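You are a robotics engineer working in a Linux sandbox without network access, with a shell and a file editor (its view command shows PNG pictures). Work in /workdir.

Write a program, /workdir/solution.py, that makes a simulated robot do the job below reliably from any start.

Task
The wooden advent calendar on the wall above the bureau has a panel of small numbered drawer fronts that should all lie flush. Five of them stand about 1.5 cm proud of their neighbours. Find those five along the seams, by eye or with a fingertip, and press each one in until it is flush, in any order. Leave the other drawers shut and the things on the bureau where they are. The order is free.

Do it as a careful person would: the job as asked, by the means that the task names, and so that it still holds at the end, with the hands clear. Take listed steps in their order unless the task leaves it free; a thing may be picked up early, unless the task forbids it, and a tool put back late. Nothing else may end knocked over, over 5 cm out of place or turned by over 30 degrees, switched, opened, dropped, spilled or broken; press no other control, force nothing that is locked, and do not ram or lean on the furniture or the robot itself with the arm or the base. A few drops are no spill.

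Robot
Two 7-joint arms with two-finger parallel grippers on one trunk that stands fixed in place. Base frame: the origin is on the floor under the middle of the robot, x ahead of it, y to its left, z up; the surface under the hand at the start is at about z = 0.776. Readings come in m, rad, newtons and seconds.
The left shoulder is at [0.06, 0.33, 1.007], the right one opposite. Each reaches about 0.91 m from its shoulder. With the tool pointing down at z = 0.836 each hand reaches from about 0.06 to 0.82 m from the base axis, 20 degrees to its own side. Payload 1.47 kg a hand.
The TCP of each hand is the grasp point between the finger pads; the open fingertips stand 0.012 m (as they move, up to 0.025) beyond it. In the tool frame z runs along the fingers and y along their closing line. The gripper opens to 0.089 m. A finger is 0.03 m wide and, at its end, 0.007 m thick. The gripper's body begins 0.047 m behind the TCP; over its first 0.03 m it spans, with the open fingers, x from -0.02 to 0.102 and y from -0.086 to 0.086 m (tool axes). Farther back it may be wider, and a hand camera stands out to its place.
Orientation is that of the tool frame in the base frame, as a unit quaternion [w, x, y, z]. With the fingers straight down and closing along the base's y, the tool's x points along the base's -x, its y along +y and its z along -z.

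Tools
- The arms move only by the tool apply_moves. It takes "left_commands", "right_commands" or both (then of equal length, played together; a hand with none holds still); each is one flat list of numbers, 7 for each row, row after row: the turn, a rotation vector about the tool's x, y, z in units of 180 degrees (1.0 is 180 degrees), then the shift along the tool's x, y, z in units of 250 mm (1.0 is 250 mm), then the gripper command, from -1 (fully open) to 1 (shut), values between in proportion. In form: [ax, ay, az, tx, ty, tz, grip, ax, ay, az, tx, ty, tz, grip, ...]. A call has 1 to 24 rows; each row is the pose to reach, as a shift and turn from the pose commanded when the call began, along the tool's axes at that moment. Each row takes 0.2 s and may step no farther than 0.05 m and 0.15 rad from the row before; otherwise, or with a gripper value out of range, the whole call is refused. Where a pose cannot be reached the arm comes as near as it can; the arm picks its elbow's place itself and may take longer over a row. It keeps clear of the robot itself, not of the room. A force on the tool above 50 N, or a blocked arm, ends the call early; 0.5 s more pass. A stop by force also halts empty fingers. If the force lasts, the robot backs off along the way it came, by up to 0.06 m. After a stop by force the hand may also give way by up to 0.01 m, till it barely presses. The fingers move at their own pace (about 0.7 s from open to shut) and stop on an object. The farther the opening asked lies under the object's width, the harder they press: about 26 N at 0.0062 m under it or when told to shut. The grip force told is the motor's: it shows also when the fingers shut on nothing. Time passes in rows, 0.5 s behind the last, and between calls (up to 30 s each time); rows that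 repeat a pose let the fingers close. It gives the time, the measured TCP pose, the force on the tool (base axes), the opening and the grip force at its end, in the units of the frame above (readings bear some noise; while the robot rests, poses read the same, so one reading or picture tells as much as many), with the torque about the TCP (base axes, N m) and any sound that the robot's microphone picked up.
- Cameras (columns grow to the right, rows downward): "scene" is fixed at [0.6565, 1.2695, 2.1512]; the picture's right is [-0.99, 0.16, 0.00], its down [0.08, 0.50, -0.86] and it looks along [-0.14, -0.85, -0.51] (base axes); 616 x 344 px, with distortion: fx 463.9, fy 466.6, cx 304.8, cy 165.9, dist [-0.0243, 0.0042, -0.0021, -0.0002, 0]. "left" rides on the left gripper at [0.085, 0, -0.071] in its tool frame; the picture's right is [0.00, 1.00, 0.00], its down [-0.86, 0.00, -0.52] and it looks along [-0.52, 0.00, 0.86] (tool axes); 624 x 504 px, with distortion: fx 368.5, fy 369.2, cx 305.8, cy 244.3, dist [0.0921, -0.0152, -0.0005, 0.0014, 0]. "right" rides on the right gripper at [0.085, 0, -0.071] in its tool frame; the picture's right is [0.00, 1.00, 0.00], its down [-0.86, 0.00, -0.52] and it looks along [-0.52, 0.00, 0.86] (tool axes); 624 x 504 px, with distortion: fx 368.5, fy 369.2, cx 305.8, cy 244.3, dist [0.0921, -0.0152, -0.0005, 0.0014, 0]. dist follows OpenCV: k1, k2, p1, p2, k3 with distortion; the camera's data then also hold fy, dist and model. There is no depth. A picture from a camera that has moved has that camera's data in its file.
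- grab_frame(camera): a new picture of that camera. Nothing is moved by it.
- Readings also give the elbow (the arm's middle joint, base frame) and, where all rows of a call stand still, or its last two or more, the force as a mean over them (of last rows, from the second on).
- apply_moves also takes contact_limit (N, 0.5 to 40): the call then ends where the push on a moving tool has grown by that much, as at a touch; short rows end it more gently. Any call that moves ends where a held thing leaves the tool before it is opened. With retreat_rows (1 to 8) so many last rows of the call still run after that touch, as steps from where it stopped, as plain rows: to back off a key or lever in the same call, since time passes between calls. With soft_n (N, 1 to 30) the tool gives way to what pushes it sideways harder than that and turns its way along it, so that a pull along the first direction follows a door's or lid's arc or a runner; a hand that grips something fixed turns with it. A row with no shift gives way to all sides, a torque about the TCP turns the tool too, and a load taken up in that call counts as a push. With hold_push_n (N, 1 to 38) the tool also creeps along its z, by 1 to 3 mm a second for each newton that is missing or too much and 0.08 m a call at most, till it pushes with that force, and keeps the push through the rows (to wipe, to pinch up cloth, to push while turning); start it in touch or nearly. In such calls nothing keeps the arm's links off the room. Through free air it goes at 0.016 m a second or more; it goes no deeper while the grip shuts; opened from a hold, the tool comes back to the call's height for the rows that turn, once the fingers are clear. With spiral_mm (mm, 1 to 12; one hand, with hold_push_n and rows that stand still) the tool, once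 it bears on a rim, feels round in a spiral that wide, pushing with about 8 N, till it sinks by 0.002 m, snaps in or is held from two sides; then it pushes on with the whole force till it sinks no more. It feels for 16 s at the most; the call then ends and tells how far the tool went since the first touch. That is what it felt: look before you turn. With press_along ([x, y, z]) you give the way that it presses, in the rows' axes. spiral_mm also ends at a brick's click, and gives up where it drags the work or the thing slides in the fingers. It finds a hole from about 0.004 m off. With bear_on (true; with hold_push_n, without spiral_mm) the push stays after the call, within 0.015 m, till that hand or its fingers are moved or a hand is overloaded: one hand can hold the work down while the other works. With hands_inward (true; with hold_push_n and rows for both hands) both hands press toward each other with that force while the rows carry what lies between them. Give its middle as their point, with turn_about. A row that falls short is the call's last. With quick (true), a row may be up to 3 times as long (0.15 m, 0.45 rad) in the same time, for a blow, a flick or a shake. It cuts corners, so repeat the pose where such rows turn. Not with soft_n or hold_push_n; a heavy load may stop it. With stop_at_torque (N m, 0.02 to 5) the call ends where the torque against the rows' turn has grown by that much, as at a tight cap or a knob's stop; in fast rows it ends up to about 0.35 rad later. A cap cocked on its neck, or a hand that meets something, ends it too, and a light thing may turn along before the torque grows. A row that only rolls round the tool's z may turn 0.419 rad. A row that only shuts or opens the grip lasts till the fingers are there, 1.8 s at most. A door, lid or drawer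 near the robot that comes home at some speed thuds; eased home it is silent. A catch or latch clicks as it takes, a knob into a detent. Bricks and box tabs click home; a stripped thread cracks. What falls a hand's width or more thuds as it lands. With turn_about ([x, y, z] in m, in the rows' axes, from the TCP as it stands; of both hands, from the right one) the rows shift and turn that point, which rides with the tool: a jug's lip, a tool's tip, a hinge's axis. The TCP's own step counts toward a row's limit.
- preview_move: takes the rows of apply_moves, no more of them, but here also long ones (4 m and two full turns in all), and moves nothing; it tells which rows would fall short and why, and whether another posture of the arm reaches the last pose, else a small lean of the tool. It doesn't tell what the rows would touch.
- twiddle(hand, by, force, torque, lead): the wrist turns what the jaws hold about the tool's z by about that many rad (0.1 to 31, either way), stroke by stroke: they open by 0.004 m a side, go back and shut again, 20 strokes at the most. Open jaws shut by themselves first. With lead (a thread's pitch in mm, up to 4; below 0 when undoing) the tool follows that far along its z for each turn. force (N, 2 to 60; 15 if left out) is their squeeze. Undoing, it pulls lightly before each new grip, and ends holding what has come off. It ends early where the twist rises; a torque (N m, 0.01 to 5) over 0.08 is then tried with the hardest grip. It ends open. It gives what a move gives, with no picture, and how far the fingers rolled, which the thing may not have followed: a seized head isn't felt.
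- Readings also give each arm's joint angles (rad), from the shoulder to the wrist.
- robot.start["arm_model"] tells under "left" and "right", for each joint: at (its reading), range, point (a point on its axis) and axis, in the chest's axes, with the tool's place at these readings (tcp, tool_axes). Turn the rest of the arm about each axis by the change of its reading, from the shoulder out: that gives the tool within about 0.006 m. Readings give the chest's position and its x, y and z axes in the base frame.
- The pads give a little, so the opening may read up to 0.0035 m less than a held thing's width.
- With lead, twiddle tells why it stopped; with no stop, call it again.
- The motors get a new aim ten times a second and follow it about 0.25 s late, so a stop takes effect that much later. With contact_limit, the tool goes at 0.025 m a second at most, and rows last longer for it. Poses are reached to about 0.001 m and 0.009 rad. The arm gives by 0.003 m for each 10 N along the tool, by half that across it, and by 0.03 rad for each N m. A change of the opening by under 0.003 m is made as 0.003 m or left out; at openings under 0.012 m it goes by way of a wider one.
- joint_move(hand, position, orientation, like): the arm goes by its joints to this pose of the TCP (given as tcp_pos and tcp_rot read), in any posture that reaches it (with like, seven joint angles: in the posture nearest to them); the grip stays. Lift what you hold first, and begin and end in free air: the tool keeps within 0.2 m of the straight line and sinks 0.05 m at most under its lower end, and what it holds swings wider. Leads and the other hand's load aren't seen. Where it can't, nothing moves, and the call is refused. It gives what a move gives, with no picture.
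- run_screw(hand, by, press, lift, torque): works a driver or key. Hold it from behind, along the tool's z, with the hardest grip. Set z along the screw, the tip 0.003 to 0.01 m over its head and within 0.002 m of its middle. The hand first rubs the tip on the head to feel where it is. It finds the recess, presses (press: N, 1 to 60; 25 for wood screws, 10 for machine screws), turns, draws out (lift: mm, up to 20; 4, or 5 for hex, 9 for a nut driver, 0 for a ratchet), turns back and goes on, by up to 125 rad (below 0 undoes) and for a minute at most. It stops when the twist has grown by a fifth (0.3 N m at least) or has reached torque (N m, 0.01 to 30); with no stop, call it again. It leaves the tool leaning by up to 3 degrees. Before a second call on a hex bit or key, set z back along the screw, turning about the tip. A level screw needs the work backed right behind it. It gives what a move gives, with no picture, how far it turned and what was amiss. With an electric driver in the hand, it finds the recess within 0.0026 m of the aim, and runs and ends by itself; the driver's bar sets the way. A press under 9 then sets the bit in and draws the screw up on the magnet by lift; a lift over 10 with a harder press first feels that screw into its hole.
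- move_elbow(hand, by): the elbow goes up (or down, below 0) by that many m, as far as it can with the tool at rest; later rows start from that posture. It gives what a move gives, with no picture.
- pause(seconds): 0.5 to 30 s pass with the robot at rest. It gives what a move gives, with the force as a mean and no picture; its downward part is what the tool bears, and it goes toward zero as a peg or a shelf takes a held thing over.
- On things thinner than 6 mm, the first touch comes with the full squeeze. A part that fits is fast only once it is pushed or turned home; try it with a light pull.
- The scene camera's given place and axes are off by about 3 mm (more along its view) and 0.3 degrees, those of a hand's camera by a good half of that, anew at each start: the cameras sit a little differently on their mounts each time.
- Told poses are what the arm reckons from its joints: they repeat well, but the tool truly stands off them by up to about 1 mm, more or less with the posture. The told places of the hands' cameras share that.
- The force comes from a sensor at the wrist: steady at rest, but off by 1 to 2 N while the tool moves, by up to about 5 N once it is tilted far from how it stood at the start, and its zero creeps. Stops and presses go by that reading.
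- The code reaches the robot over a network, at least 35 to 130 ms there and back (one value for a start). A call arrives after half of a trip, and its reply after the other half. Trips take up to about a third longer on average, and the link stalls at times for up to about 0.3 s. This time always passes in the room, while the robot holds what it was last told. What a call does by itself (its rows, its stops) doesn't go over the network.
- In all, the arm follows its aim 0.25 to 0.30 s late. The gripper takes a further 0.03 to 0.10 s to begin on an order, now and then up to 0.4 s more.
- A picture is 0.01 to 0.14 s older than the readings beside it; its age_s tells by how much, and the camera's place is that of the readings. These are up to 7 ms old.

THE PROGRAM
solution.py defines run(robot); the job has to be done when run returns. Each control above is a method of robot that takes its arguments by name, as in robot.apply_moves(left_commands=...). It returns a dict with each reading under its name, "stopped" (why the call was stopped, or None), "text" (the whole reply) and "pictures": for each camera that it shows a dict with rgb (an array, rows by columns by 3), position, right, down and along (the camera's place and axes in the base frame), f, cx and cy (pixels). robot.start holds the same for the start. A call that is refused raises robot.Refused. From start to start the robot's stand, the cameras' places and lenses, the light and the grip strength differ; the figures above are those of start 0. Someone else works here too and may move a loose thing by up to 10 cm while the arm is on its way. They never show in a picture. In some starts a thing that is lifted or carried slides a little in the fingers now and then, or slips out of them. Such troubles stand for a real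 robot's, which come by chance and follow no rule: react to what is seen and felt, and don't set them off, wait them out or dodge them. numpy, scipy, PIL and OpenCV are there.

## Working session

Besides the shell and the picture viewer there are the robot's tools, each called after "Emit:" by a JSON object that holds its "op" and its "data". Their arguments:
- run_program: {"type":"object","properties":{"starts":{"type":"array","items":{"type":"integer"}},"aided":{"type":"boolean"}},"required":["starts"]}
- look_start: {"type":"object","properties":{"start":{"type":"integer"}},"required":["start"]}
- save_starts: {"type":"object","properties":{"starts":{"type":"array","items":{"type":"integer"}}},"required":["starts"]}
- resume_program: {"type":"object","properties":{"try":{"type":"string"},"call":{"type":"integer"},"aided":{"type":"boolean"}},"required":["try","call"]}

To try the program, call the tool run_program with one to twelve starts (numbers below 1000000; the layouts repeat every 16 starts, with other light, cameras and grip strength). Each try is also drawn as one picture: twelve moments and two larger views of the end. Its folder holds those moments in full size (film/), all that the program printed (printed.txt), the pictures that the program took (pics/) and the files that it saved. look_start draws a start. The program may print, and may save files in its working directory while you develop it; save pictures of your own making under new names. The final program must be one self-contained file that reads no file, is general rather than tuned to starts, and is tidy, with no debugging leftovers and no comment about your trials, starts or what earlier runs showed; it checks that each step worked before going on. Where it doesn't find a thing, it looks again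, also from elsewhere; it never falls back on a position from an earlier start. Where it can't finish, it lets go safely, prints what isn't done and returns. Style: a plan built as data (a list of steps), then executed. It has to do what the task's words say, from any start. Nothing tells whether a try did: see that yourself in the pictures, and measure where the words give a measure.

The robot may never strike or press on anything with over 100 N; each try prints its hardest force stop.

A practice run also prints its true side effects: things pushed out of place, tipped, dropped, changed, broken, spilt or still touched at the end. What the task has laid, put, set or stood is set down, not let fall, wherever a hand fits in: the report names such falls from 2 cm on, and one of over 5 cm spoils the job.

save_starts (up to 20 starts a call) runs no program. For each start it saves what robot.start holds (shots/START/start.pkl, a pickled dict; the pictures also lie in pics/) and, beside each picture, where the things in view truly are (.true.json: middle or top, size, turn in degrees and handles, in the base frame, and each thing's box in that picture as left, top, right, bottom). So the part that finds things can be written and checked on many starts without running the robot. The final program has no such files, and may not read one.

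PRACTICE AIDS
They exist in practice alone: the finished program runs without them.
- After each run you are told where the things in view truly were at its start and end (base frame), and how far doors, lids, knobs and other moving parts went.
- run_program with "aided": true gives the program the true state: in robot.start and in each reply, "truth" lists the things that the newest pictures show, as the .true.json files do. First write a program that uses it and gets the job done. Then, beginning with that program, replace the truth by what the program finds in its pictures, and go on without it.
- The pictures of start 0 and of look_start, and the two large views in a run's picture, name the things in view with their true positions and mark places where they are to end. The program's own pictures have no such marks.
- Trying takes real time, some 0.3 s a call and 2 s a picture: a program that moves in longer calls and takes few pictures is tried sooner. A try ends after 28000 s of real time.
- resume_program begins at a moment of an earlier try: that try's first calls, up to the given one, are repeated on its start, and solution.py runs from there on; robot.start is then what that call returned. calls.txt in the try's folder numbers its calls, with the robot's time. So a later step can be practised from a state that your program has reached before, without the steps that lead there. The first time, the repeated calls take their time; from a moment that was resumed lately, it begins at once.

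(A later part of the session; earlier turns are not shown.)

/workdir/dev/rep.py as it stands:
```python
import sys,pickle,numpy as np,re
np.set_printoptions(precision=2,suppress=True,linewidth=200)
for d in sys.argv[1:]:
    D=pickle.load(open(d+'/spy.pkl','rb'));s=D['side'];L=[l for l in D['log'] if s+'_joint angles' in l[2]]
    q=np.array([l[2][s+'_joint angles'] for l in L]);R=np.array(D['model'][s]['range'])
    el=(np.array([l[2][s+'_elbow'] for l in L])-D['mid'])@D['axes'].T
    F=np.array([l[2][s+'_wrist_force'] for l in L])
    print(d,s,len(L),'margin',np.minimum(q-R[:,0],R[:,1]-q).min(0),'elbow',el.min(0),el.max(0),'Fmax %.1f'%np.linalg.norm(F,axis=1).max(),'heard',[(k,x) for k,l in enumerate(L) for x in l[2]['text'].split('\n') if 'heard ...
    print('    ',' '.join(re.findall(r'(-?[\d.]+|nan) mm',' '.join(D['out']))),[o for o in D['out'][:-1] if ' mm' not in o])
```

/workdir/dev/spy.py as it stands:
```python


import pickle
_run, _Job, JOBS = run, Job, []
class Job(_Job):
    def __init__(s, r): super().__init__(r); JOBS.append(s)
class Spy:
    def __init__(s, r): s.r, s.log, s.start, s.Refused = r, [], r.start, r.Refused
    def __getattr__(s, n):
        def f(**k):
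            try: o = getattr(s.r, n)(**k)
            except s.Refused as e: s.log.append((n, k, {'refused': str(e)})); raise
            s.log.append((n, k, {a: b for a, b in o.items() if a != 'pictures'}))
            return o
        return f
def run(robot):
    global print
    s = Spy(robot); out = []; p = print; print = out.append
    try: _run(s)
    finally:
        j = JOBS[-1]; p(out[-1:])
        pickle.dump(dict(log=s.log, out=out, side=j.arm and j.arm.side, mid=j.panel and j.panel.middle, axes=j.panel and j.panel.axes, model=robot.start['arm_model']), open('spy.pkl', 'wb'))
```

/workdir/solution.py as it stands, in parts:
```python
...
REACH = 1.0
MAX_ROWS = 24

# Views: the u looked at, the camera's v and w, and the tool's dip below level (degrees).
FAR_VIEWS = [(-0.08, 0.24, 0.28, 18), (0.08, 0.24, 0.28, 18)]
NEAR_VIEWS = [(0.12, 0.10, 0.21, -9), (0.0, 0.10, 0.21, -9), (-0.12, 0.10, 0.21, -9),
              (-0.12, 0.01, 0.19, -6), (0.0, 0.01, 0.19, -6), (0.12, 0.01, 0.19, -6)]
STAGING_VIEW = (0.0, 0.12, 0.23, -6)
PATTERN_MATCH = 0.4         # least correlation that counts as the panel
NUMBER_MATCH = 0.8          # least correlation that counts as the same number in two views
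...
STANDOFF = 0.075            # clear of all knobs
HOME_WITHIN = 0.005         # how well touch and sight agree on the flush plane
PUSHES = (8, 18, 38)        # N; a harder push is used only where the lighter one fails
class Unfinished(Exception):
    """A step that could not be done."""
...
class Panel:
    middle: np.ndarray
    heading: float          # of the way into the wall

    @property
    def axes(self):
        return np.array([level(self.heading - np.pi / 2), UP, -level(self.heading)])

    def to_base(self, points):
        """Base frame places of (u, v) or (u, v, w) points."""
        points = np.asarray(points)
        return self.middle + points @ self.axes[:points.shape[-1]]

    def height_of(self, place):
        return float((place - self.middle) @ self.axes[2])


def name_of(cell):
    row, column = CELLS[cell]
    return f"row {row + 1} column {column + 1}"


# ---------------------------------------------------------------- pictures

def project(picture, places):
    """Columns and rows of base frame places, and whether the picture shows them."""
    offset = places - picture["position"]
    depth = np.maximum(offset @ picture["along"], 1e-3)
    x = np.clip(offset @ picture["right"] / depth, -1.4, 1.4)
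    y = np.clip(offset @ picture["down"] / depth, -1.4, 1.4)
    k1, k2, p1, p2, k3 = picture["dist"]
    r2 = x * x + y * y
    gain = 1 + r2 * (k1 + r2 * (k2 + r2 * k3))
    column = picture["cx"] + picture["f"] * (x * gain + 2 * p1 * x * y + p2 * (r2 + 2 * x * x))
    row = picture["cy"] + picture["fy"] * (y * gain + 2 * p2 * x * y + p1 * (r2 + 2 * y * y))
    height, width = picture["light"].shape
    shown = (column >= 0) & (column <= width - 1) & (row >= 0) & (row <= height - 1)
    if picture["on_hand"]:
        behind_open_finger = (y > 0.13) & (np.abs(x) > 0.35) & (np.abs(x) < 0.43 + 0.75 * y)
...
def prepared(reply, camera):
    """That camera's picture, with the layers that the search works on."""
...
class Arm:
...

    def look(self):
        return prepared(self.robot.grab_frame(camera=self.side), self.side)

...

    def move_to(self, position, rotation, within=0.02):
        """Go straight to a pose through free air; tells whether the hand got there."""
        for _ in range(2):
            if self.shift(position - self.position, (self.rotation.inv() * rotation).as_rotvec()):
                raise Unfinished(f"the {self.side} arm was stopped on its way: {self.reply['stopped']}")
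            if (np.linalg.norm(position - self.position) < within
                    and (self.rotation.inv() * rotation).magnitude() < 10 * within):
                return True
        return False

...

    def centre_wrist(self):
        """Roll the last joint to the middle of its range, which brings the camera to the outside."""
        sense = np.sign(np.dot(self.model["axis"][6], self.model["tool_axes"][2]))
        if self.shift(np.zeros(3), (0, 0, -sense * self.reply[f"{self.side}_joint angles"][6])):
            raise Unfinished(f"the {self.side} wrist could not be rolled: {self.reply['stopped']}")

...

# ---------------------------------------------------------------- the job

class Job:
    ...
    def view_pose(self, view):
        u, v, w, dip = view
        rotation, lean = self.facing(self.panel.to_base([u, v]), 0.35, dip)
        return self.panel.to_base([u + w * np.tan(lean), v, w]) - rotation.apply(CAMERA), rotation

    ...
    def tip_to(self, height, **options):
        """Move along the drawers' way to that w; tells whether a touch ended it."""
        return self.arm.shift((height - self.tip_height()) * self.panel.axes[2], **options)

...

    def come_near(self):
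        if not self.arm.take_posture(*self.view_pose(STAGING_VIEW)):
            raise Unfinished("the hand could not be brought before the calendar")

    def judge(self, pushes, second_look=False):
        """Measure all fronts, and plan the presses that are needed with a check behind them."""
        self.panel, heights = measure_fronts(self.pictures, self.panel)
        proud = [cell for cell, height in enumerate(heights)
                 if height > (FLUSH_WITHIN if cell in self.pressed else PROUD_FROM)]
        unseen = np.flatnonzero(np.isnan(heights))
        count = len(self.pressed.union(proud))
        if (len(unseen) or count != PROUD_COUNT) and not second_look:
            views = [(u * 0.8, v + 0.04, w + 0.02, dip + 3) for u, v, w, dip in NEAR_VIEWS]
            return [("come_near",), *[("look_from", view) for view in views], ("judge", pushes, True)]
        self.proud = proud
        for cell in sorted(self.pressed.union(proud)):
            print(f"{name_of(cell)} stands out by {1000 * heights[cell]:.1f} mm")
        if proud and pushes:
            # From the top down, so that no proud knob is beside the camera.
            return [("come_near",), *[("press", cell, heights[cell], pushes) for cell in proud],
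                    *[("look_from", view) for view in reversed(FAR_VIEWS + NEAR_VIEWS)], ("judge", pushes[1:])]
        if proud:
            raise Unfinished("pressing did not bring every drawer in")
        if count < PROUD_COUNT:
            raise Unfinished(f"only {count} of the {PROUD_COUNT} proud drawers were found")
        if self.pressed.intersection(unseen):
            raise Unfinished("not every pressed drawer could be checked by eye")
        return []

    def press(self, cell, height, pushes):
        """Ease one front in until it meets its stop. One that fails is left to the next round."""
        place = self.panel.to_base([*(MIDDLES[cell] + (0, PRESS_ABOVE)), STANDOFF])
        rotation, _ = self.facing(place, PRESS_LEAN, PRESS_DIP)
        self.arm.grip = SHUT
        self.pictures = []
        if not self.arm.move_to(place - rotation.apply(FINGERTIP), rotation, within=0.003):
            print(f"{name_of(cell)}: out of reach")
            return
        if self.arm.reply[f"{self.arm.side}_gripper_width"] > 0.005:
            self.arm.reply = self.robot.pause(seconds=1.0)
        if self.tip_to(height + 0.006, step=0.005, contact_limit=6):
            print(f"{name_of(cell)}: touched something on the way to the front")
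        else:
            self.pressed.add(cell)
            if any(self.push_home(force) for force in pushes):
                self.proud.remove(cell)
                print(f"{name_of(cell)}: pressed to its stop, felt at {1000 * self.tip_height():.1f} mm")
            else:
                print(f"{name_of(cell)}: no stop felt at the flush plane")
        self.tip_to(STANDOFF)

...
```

```bash
cd /workdir; python3 - <<'EOF'
s=open('solution.py').read()
def rep(a,b):
    global s
    assert s.count(a)==1,a
    s=s.replace(a,b)
def between(a,b,new):
    global s
    i=s.index(a);j=s.index(b,i);s=s[:i]+new+s[j:]
between("NEAR_VIEWS = [","PATTERN_MATCH",'''NEAR_VIEWS = [(-0.13, 0.16, 0.21, -9), (0.13, 0.16, 0.21, -9),
              (0.13, 0.09, 0.21, -10), (0.0, 0.09, 0.21, -10), (-0.13, 0.09, 0.21, -10),
              (-0.13, 0.015, 0.19, -4), (0.0, 0.015, 0.19, -4), (0.13, 0.015, 0.19, -4)]
EXTRA_VIEWS = [(0.15, 0.06, 0.20, -2), (0.07, 0.04, 0.20, -4), (-0.07, 0.04, 0.20, -4), (-0.15, 0.06, 0.20, -2),
               (-0.08, 0.13, 0.23, -7), (0.08, 0.13, 0.23, -7)]
''')
rep("HOME_WITHIN = 0.005 ","HOME_WITHIN = 0.007 ")
rep("MAX_ROWS = 24\n","MAX_ROWS = 24\nROW_TURN = 0.12             # rad\n")
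between("    def look(self):","    def move_to(",'''    @property
    def joints(self):
        return np.array(self.reply[f"{self.side}_joint angles"])

    def tool_pose(self, joints):
        """The tool's place and orientation, in the chest's axes, at these joint angles."""
        model = self.model
        place, rotation = np.array(model["tcp"]), Rotation.from_matrix(np.transpose(model["tool_axes"]))
        for point, axis, angle in reversed(list(zip(model["point"], model["axis"], joints - model["at"]))):
            turn = Rotation.from_rotvec(np.multiply(axis, angle))
            place, rotation = point + turn.apply(place - point), turn * rotation
        return place, rotation

    def look(self):
        return prepared(self.robot.grab_frame(camera=self.side), self.side)

    def follow(self, path, **options):
        """Go through poses, of which the first is the present one; tells whether a touch ended it."""
        for first in range(0, len(path) - 1, MAX_ROWS):
            origin, back = path[first][0], path[first][1].inv()
            rows = [[*((back * rotation).as_rotvec() / np.pi), *(back.apply(place - origin) / 0.25), self.grip]
                    for place, rotation in path[first + 1:first + 1 + MAX_ROWS]]
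            self.reply = self.robot.apply_moves(**{f"{self.side}_commands": np.ravel(rows).tolist()}, **options)
            if self.reply["stopped"]:
                return True
        return False

    def shift(self, by, turn=(0.0, 0.0, 0.0), step=0.025, **options):
        """Shift (base axes) and turn (tool axes) in even rows; tells whether a touch ended it."""
        count = int(max(1, np.ceil(np.linalg.norm(by) / step), np.ceil(np.linalg.norm(turn) / ROW_TURN)))
        return self.follow([(self.position + share * by, self.rotation * Rotation.from_rotvec(np.multiply(turn, share)))
                            for share in np.linspace(0, 1, count + 1)], **options)

''')
between("    def centre_wrist(self):","# ---------------------------------------------------------------- the job",'''    def turn_wrist(self, angles):
        """Bring the last three joints to these angles, with the rest of the arm where it is."""
        goal = np.concatenate([self.joints[:4], angles])
        count = int(max(1, np.ceil(np.abs(goal - self.joints).sum() / ROW_TURN)))
        if self.follow([self.tool_pose(joints) for joints in np.linspace(self.joints, goal, count + 1)]):
            raise Unfinished(f"the {self.side} wrist was stopped while turning: {self.reply['stopped']}")

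    def centre_wrist(self):
        """Roll the last joint to the middle of its range, which brings the camera to the outside."""
        self.turn_wrist([*self.joints[4:6], 0.0])

    def wrist_is_raised(self):
        twist, bend, _ = self.joints[4:]
        return abs(twist) < 1.5 and bend < -0.3

    def raise_wrist(self):
        """Bend the wrist upward untwisted: twisted over, it meets its limits and the elbow swings wide."""
        for _ in range(3):
            if self.wrist_is_raised():
                break
            self.turn_wrist([0.0, self.joints[5], 0.0])
            self.turn_wrist([0.0, -0.6, 0.0])
        return self.wrist_is_raised()


''')
between("    def come_near(self):","    def judge(",'''    def set_posture(self):
        """Raise the wrist for the work near the panel, out where the hand has room to swing."""
        if not self.arm.wrist_is_raised():
            self.arm.move_to(*self.view_pose(FAR_VIEWS[-1]))
            if not self.arm.raise_wrist():
                raise Unfinished("the arm could not take a safe posture before the calendar")

''')
rep('''            views = [(u * 0.8, v + 0.04, w + 0.02, dip + 3) for u, v, w, dip in NEAR_VIEWS]
            return [("come_near",), *[("look_from", view) for view in views], ("judge", pushes, True)]
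''','''            return [*[("look_from", view) for view in EXTRA_VIEWS], ("judge", pushes, True)]
''')
rep('''[("come_near",), *[("press"''','''[("set_posture",), *[("press"''')
rep("reversed(FAR_VIEWS + NEAR_VIEWS)","reversed(NEAR_VIEWS)")
rep('''            ("come_near",),\n''','''            ("set_posture",),\n''')
rep("self.tip_to(height + 0.006,","self.tip_to(height + HOME_WITHIN + 0.002,")
open('solution.py','w').write(s)
EOF
cp solution.py dev/v2.py; cat dev/spy.py >> solution.py
cat >> dev/rep.py <<'EOF'
    print('     q5',' '.join('%.1f'%x for x in q[:14,4]),'| q6',' '.join('%.1f'%x for x in q[:14,5]),'| later |q5|max %.2f q6max %.2f'%(abs(q[8:,4]).max(),q[8:,5].max()),'pics',sum(l[0]=='grab_frame' for l in D['log']))
EOF
```

```text
(no output)
```

Emit:
{"op": "run_program", "data": {"starts": [31,22,17]}}

```text
start 31: the program ran to its end; ended at 166 s after 83 calls; force stops 0; side effects: none; picture: runs/008_start31/film.png
truly, at the start (base frame, m): advent drawer 9 middle [0.565, 0.649, 1.029], slid to 0.015 (shut 0.0, open 0.09); advent drawer 18 middle [0.681, 0.545, 1.091], slid to 0.015 (shut 0.0, open 0.09); advent drawer 4 middle [0.623, 0.597, 1.153], slid to 0.015 (shut 0.0, open 0.09); advent drawer 14 middle [0.739, 0.493, 1.215], slid to 0.015 (shut 0.0, open 0.09); advent drawer 19 middle [0.565, 0.649, 1.215], slid to 0.015 (shut 0.0, open 0.09); advent drawer 11 middle [0.518, 0.713, 1.215], slid to 0.0 (shut 0.0, open 0.09); advent drawer 6 middle [0.518, 0.713, 1.153], slid to 0.0 (shut 0.0, open 0.09); foil-wrapped chocolate middle [0.513, 0.708, 1.091], turned 48.0 degrees; advent drawer 15 middle [0.518, 0.713, 1.091], slid to 0.0 (shut 0.0, open 0.09)
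truly, at the end (base frame, m): advent drawer 9 middle [0.575, 0.661, 1.029], slid to -0.0 (shut 0.0, open 0.09); advent drawer 18 middle [0.691, 0.556, 1.091], slid to -0.0 (shut 0.0, open 0.09); advent drawer 4 middle [0.633, 0.608, 1.153], slid to -0.0 (shut 0.0, open 0.09); advent drawer 14 middle [0.749, 0.504, 1.215], slid to -0.0 (shut 0.0, open 0.09); advent drawer 19 middle [0.575, 0.661, 1.215], slid to -0.0 (shut 0.0, open 0.09); advent drawer 10 middle [0.691, 0.556, 1.215], slid to 0.0 (shut 0.0, open 0.09); advent drawer 7 middle [0.691, 0.556, 1.153], slid to 0.0 (shut 0.0, open 0.09); advent drawer 22 middle [0.633, 0.608, 1.215], slid to 0.0 (shut 0.0, open 0.09); advent drawer 13 middle [0.749, 0.504, 1.153], slid to 0.0 (shut 0.0, open 0.09); advent drawer 2 middle [0.633, 0.608, 1.091], slid to 0.0 (shut 0.0, open 0.09); advent drawer 3 middle [0.749, 0.504, 1.091], slid to 0.0 (shut 0.0, open 0.09); advent drawer 24 middle [0.575, 0.661, 1.153], slid to 0.0 (shut 0.0, open 0.09); foil-wrapped chocolate middle [0.686, 0.551, 1.029], turned 48.0 degrees; advent drawer 21 middle [0.691, 0.556, 1.029], slid to 0.0 (shut 0.0, open 0.09); foil-wrapped chocolate middle [0.629, 0.603, 1.029], turned 48.0 degrees; advent drawer 8 middle [0.575, 0.661, 1.091], slid to 0.0 (shut 0.0, open 0.09)
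truly, parts that move: advent drawer 9 slides from 0 (shut) to 90 (open) mm: 15 at the start, -0 to 15 on the way, -0 at the end; advent drawer 18 slides from 0 (shut) to 90 (open) mm: 15 at the start, -0 to 15 on the way, -0 at the end; advent drawer 4 slides from 0 (shut) to 90 (open) mm: 15 at the start, -0 to 15 on the way, -0 at the end; advent drawer 14 slides from 0 (shut) to 90 (open) mm: 15 at the start, -0 to 15 on the way, -0 at the end; advent drawer 19 slides from 0 (shut) to 90 (open) mm: 15 at the start, -0 to 15 on the way, -0 at the end; advent drawer 11 slides from 0 (shut) to 90 (open) mm: 0 at the start, 0 to 0 on the way, 0 at the end; advent drawer 6 slides from 0 (shut) to 90 (open) mm: 0 at the start, 0 to 0 on the way, 0 at the end; advent drawer 15 slides from 0 (shut) to 90 (open) mm: 0 at the start, 0 to 0 on the way, 0 at the end
['Done: 5 drawers pressed flush.']

start 22: the program ran to its end; ended at 161 s after 84 calls; force stops 0; side effects: none; picture: runs/008_start22/film.png
truly, at the start (base frame, m): advent drawer 9 middle [0.773, 0.089, 1.039], slid to 0.015 (shut 0.0, open 0.09); advent drawer 18 middle [0.772, -0.067, 1.101], slid to 0.015 (shut 0.0, open 0.09); advent drawer 4 middle [0.773, 0.011, 1.163], slid to 0.015 (shut 0.0, open 0.09); advent drawer 14 middle [0.772, -0.145, 1.225], slid to 0.015 (shut 0.0, open 0.09); advent drawer 19 middle [0.773, 0.089, 1.225], slid to 0.015 (shut 0.0, open 0.09)
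truly, at the end (base frame, m): advent drawer 9 middle [0.788, 0.089, 1.039], slid to -0.0 (shut 0.0, open 0.09); advent drawer 18 middle [0.787, -0.067, 1.101], slid to -0.0 (shut 0.0, open 0.09); advent drawer 4 middle [0.788, 0.011, 1.163], slid to -0.0 (shut 0.0, open 0.09); advent drawer 14 middle [0.787, -0.145, 1.225], slid to -0.0 (shut 0.0, open 0.09); advent drawer 19 middle [0.788, 0.089, 1.225], slid to -0.0 (shut 0.0, open 0.09); foil-wrapped chocolate middle [0.78, -0.145, 1.225], turned 0.0 degrees; foil-wrapped chocolate middle [0.779, -0.223, 1.225], turned 0.0 degrees; advent drawer 13 middle [0.787, -0.145, 1.163], slid to 0.0 (shut 0.0, open 0.09); advent drawer 23 middle [0.787, -0.223, 1.225], slid to 0.0 (shut 0.0, open 0.09); advent drawer 5 middle [0.787, -0.223, 1.163], slid to 0.0 (shut 0.0, open 0.09); advent drawer 10 middle [0.787, -0.067, 1.225], slid to 0.0 (shut 0.0, open 0.09); advent drawer 7 middle [0.787, -0.067, 1.163], slid to 0.0 (shut 0.0, open 0.09); advent drawer 3 middle [0.787, -0.145, 1.101], slid to 0.0 (shut 0.0, open 0.09); advent drawer 16 middle [0.787, -0.223, 1.101], slid to 0.0 (shut 0.0, open 0.09); advent drawer 17 middle [0.787, -0.145, 1.039], slid to 0.0 (shut 0.0, open 0.09); advent drawer 22 middle [0.788, 0.011, 1.225], slid to 0.0 (shut 0.0, open 0.09)
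truly, parts that move: advent drawer 9 slides from 0 (shut) to 90 (open) mm: 15 at the start, -0 to 15 on the way, -0 at the end; advent drawer 18 slides from 0 (shut) to 90 (open) mm: 15 at the start, -0 to 15 on the way, -0 at the end; advent drawer 4 slides from 0 (shut) to 90 (open) mm: 15 at the start, -0 to 15 on the way, -0 at the end; advent drawer 14 slides from 0 (shut) to 90 (open) mm: 15 at the start, -0 to 15 on the way, -0 at the end; advent drawer 19 slides from 0 (shut) to 90 (open) mm: 15 at the start, -0 to 15 on the way, -0 at the end; advent drawer 10 slides from 0 (shut) to 90 (open) mm: 0 at the start, 0 to 0 on the way, 0 at the end; advent drawer 22 slides from 0 (shut) to 90 (open) mm: 0 at the start, 0 to 0 on the way, 0 at the end; advent drawer 7 slides from 0 (shut) to 90 (open) mm: 0 at the start, 0 to 0 on the way, 0 at the end
['Done: 5 drawers pressed flush.']

start 17: the program ran to its end; ended at 157 s after 84 calls; force stops 0; side effects: none; picture: runs/008_start17/film.png
truly, at the start (base frame, m): advent drawer 9 middle [0.626, 0.018, 1.039], slid to 0.015 (shut 0.0, open 0.09); advent drawer 18 middle [0.623, -0.137, 1.101], slid to 0.015 (shut 0.0, open 0.09); advent drawer 4 middle [0.624, -0.059, 1.163], slid to 0.015 (shut 0.0, open 0.09); advent drawer 14 middle [0.621, -0.215, 1.225], slid to 0.015 (shut 0.0, open 0.09); advent drawer 19 middle [0.626, 0.018, 1.225], slid to 0.015 (shut 0.0, open 0.09); foil-wrapped chocolate middle [0.619, 0.019, 1.225], turned -1.0 degrees; advent drawer 11 middle [0.643, 0.096, 1.225], slid to 0.0 (shut 0.0, open 0.09); advent drawer 22 middle [0.639, -0.06, 1.225], slid to 0.0 (shut 0.0, open 0.09); foil-wrapped chocolate middle [0.614, -0.215, 1.225], turned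 -1.0 degrees; advent drawer 6 middle [0.643, 0.096, 1.163], slid to 0.0 (shut 0.0, open 0.09); advent drawer 24 middle [0.641, 0.018, 1.163], slid to 0.0 (shut 0.0, open 0.09); advent drawer 10 middle [0.638, -0.138, 1.225], slid to 0.0 (shut 0.0, open 0.09); foil-wrapped chocolate middle [0.627, -0.294, 1.225], turned -1.0 degrees; advent drawer 23 middle [0.634, -0.294, 1.225], slid to 0.0 (shut 0.0, open 0.09); advent drawer 15 middle [0.643, 0.096, 1.101], slid to 0.0 (shut 0.0, open 0.09); advent drawer 8 middle [0.641, 0.018, 1.101], slid to 0.0 (shut 0.0, open 0.09)
truly, at the end (base frame, m): advent drawer 9 middle [0.641, 0.018, 1.039], slid to -0.0 (shut 0.0, open 0.09); advent drawer 18 middle [0.638, -0.138, 1.101], slid to -0.0 (shut 0.0, open 0.09); advent drawer 4 middle [0.639, -0.06, 1.163], slid to -0.0 (shut 0.0, open 0.09); advent drawer 14 middle [0.636, -0.216, 1.225], slid to -0.0 (shut 0.0, open 0.09); advent drawer 19 middle [0.641, 0.018, 1.225], slid to -0.0 (shut 0.0, open 0.09); foil-wrapped chocolate middle [0.629, -0.216, 1.225], turned -1.0 degrees; foil-wrapped chocolate middle [0.629, -0.216, 1.163], turned -1.0 degrees; advent drawer 13 middle [0.636, -0.216, 1.163], slid to 0.0 (shut 0.0, open 0.09); foil-wrapped chocolate middle [0.627, -0.294, 1.225], turned -1.0 degrees; advent drawer 23 middle [0.634, -0.294, 1.225], slid to 0.0 (shut 0.0, open 0.09); advent drawer 5 middle [0.634, -0.294, 1.163], slid to 0.0 (shut 0.0, open 0.09); advent drawer 10 middle [0.638, -0.138, 1.225], slid to 0.0 (shut 0.0, open 0.09); advent drawer 7 middle [0.638, -0.138, 1.163], slid to 0.0 (shut 0.0, open 0.09); advent drawer 3 middle [0.636, -0.216, 1.101], slid to 0.0 (shut 0.0, open 0.09); foil-wrapped chocolate middle [0.627, -0.294, 1.101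], turned -1.0 degrees; advent drawer 16 middle [0.634, -0.294, 1.101], slid to 0.0 (shut 0.0, open 0.09)
truly, parts that move: advent drawer 9 slides from 0 (shut) to 90 (open) mm: 15 at the start, -0 to 15 on the way, -0 at the end; advent drawer 18 slides from 0 (shut) to 90 (open) mm: 15 at the start, -0 to 15 on the way, -0 at the end; advent drawer 4 slides from 0 (shut) to 90 (open) mm: 15 at the start, -0 to 15 on the way, -0 at the end; advent drawer 14 slides from 0 (shut) to 90 (open) mm: 15 at the start, -0 to 15 on the way, -0 at the end; advent drawer 19 slides from 0 (shut) to 90 (open) mm: 15 at the start, -0 to 15 on the way, -0 at the end; advent drawer 11 slides from 0 (shut) to 90 (open) mm: 0 at the start, 0 to 0 on the way, 0 at the end; advent drawer 22 slides from 0 (shut) to 90 (open) mm: 0 at the start, 0 to 0 on the way, 0 at the end; advent drawer 6 slides from 0 (shut) to 90 (open) mm: 0 at the start, 0 to 0 on the way, 0 at the end
['Done: 5 drawers pressed flush.']
```

```bash
cd /workdir; python3 dev/rep.py runs/008_*; cp dev/v2.py solution.py
```

```text
runs/008_start17 right 60 margin [1.93 0.7  1.25 0.09 1.99 0.08 0.6 ] elbow [ 0.11 -0.02  0.35] [0.31 0.15 0.79] Fmax 6.4 heard [] []
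     15.0 14.9 15.1 14.9 14.9 -1.4 -1.2 -1.1 -1.1 -1.5 0.1 -0.4 0.1 0.0 -0.0 []
     q5 -0.1 0.1 0.2 0.1 0.1 0.1 0.1 0.5 -0.2 -0.1 0.2 0.7 0.6 0.3 | q6 2.3 2.3 0.4 0.6 0.5 0.5 -0.6 -0.7 -0.9 -1.2 -1.2 -1.4 -1.5 -1.4 | later |q5|max 1.07 q6max -0.67 pics 24
runs/008_start22 right 60 margin [2.37 1.13 2.49 0.6  2.09 0.43 0.61] elbow [ 0.14 -0.01  0.47] [0.38 0.15 0.81] Fmax 5.0 heard [(24, 'heard: thud')] []
     15.1 15.1 15.0 15.0 14.9 -1.4 -1.3 -1.4 -1.3 -1.3 0.0 0.1 -0.0 0.0 0.1 []
     q5 0.0 0.0 -0.3 -0.2 -0.3 -0.2 -0.1 0.6 -0.0 0.0 0.2 0.5 0.5 0.2 | q6 2.3 2.3 0.2 0.1 0.2 0.2 -0.6 -1.0 -0.9 -1.2 -1.1 -1.2 -1.2 -1.2 | later |q5|max 0.97 q6max -0.69 pics 24
runs/008_start31 left 59 margin [1.   0.79 1.23 0.17 2.   0.08 2.31] elbow [-0.36  0.01  0.35] [-0.09  0.16  0.79] Fmax 3.9 heard [] []
     15.0 15.2 15.0 15.0 14.9 -3.6 -3.3 -3.3 -3.0 -2.8 -0.1 0.1 -0.0 -0.1 -0.0 []
     q5 -0.1 0.0 0.1 0.1 -0.1 -0.1 -0.1 0.8 0.6 0.4 -0.1 0.0 0.3 0.6 | q6 2.2 0.4 0.3 0.4 0.3 -0.6 -0.9 -1.2 -1.4 -1.3 -1.3 -1.4 -1.4 -1.5 | later |q5|max 1.06 q6max -0.56 pics 24
```

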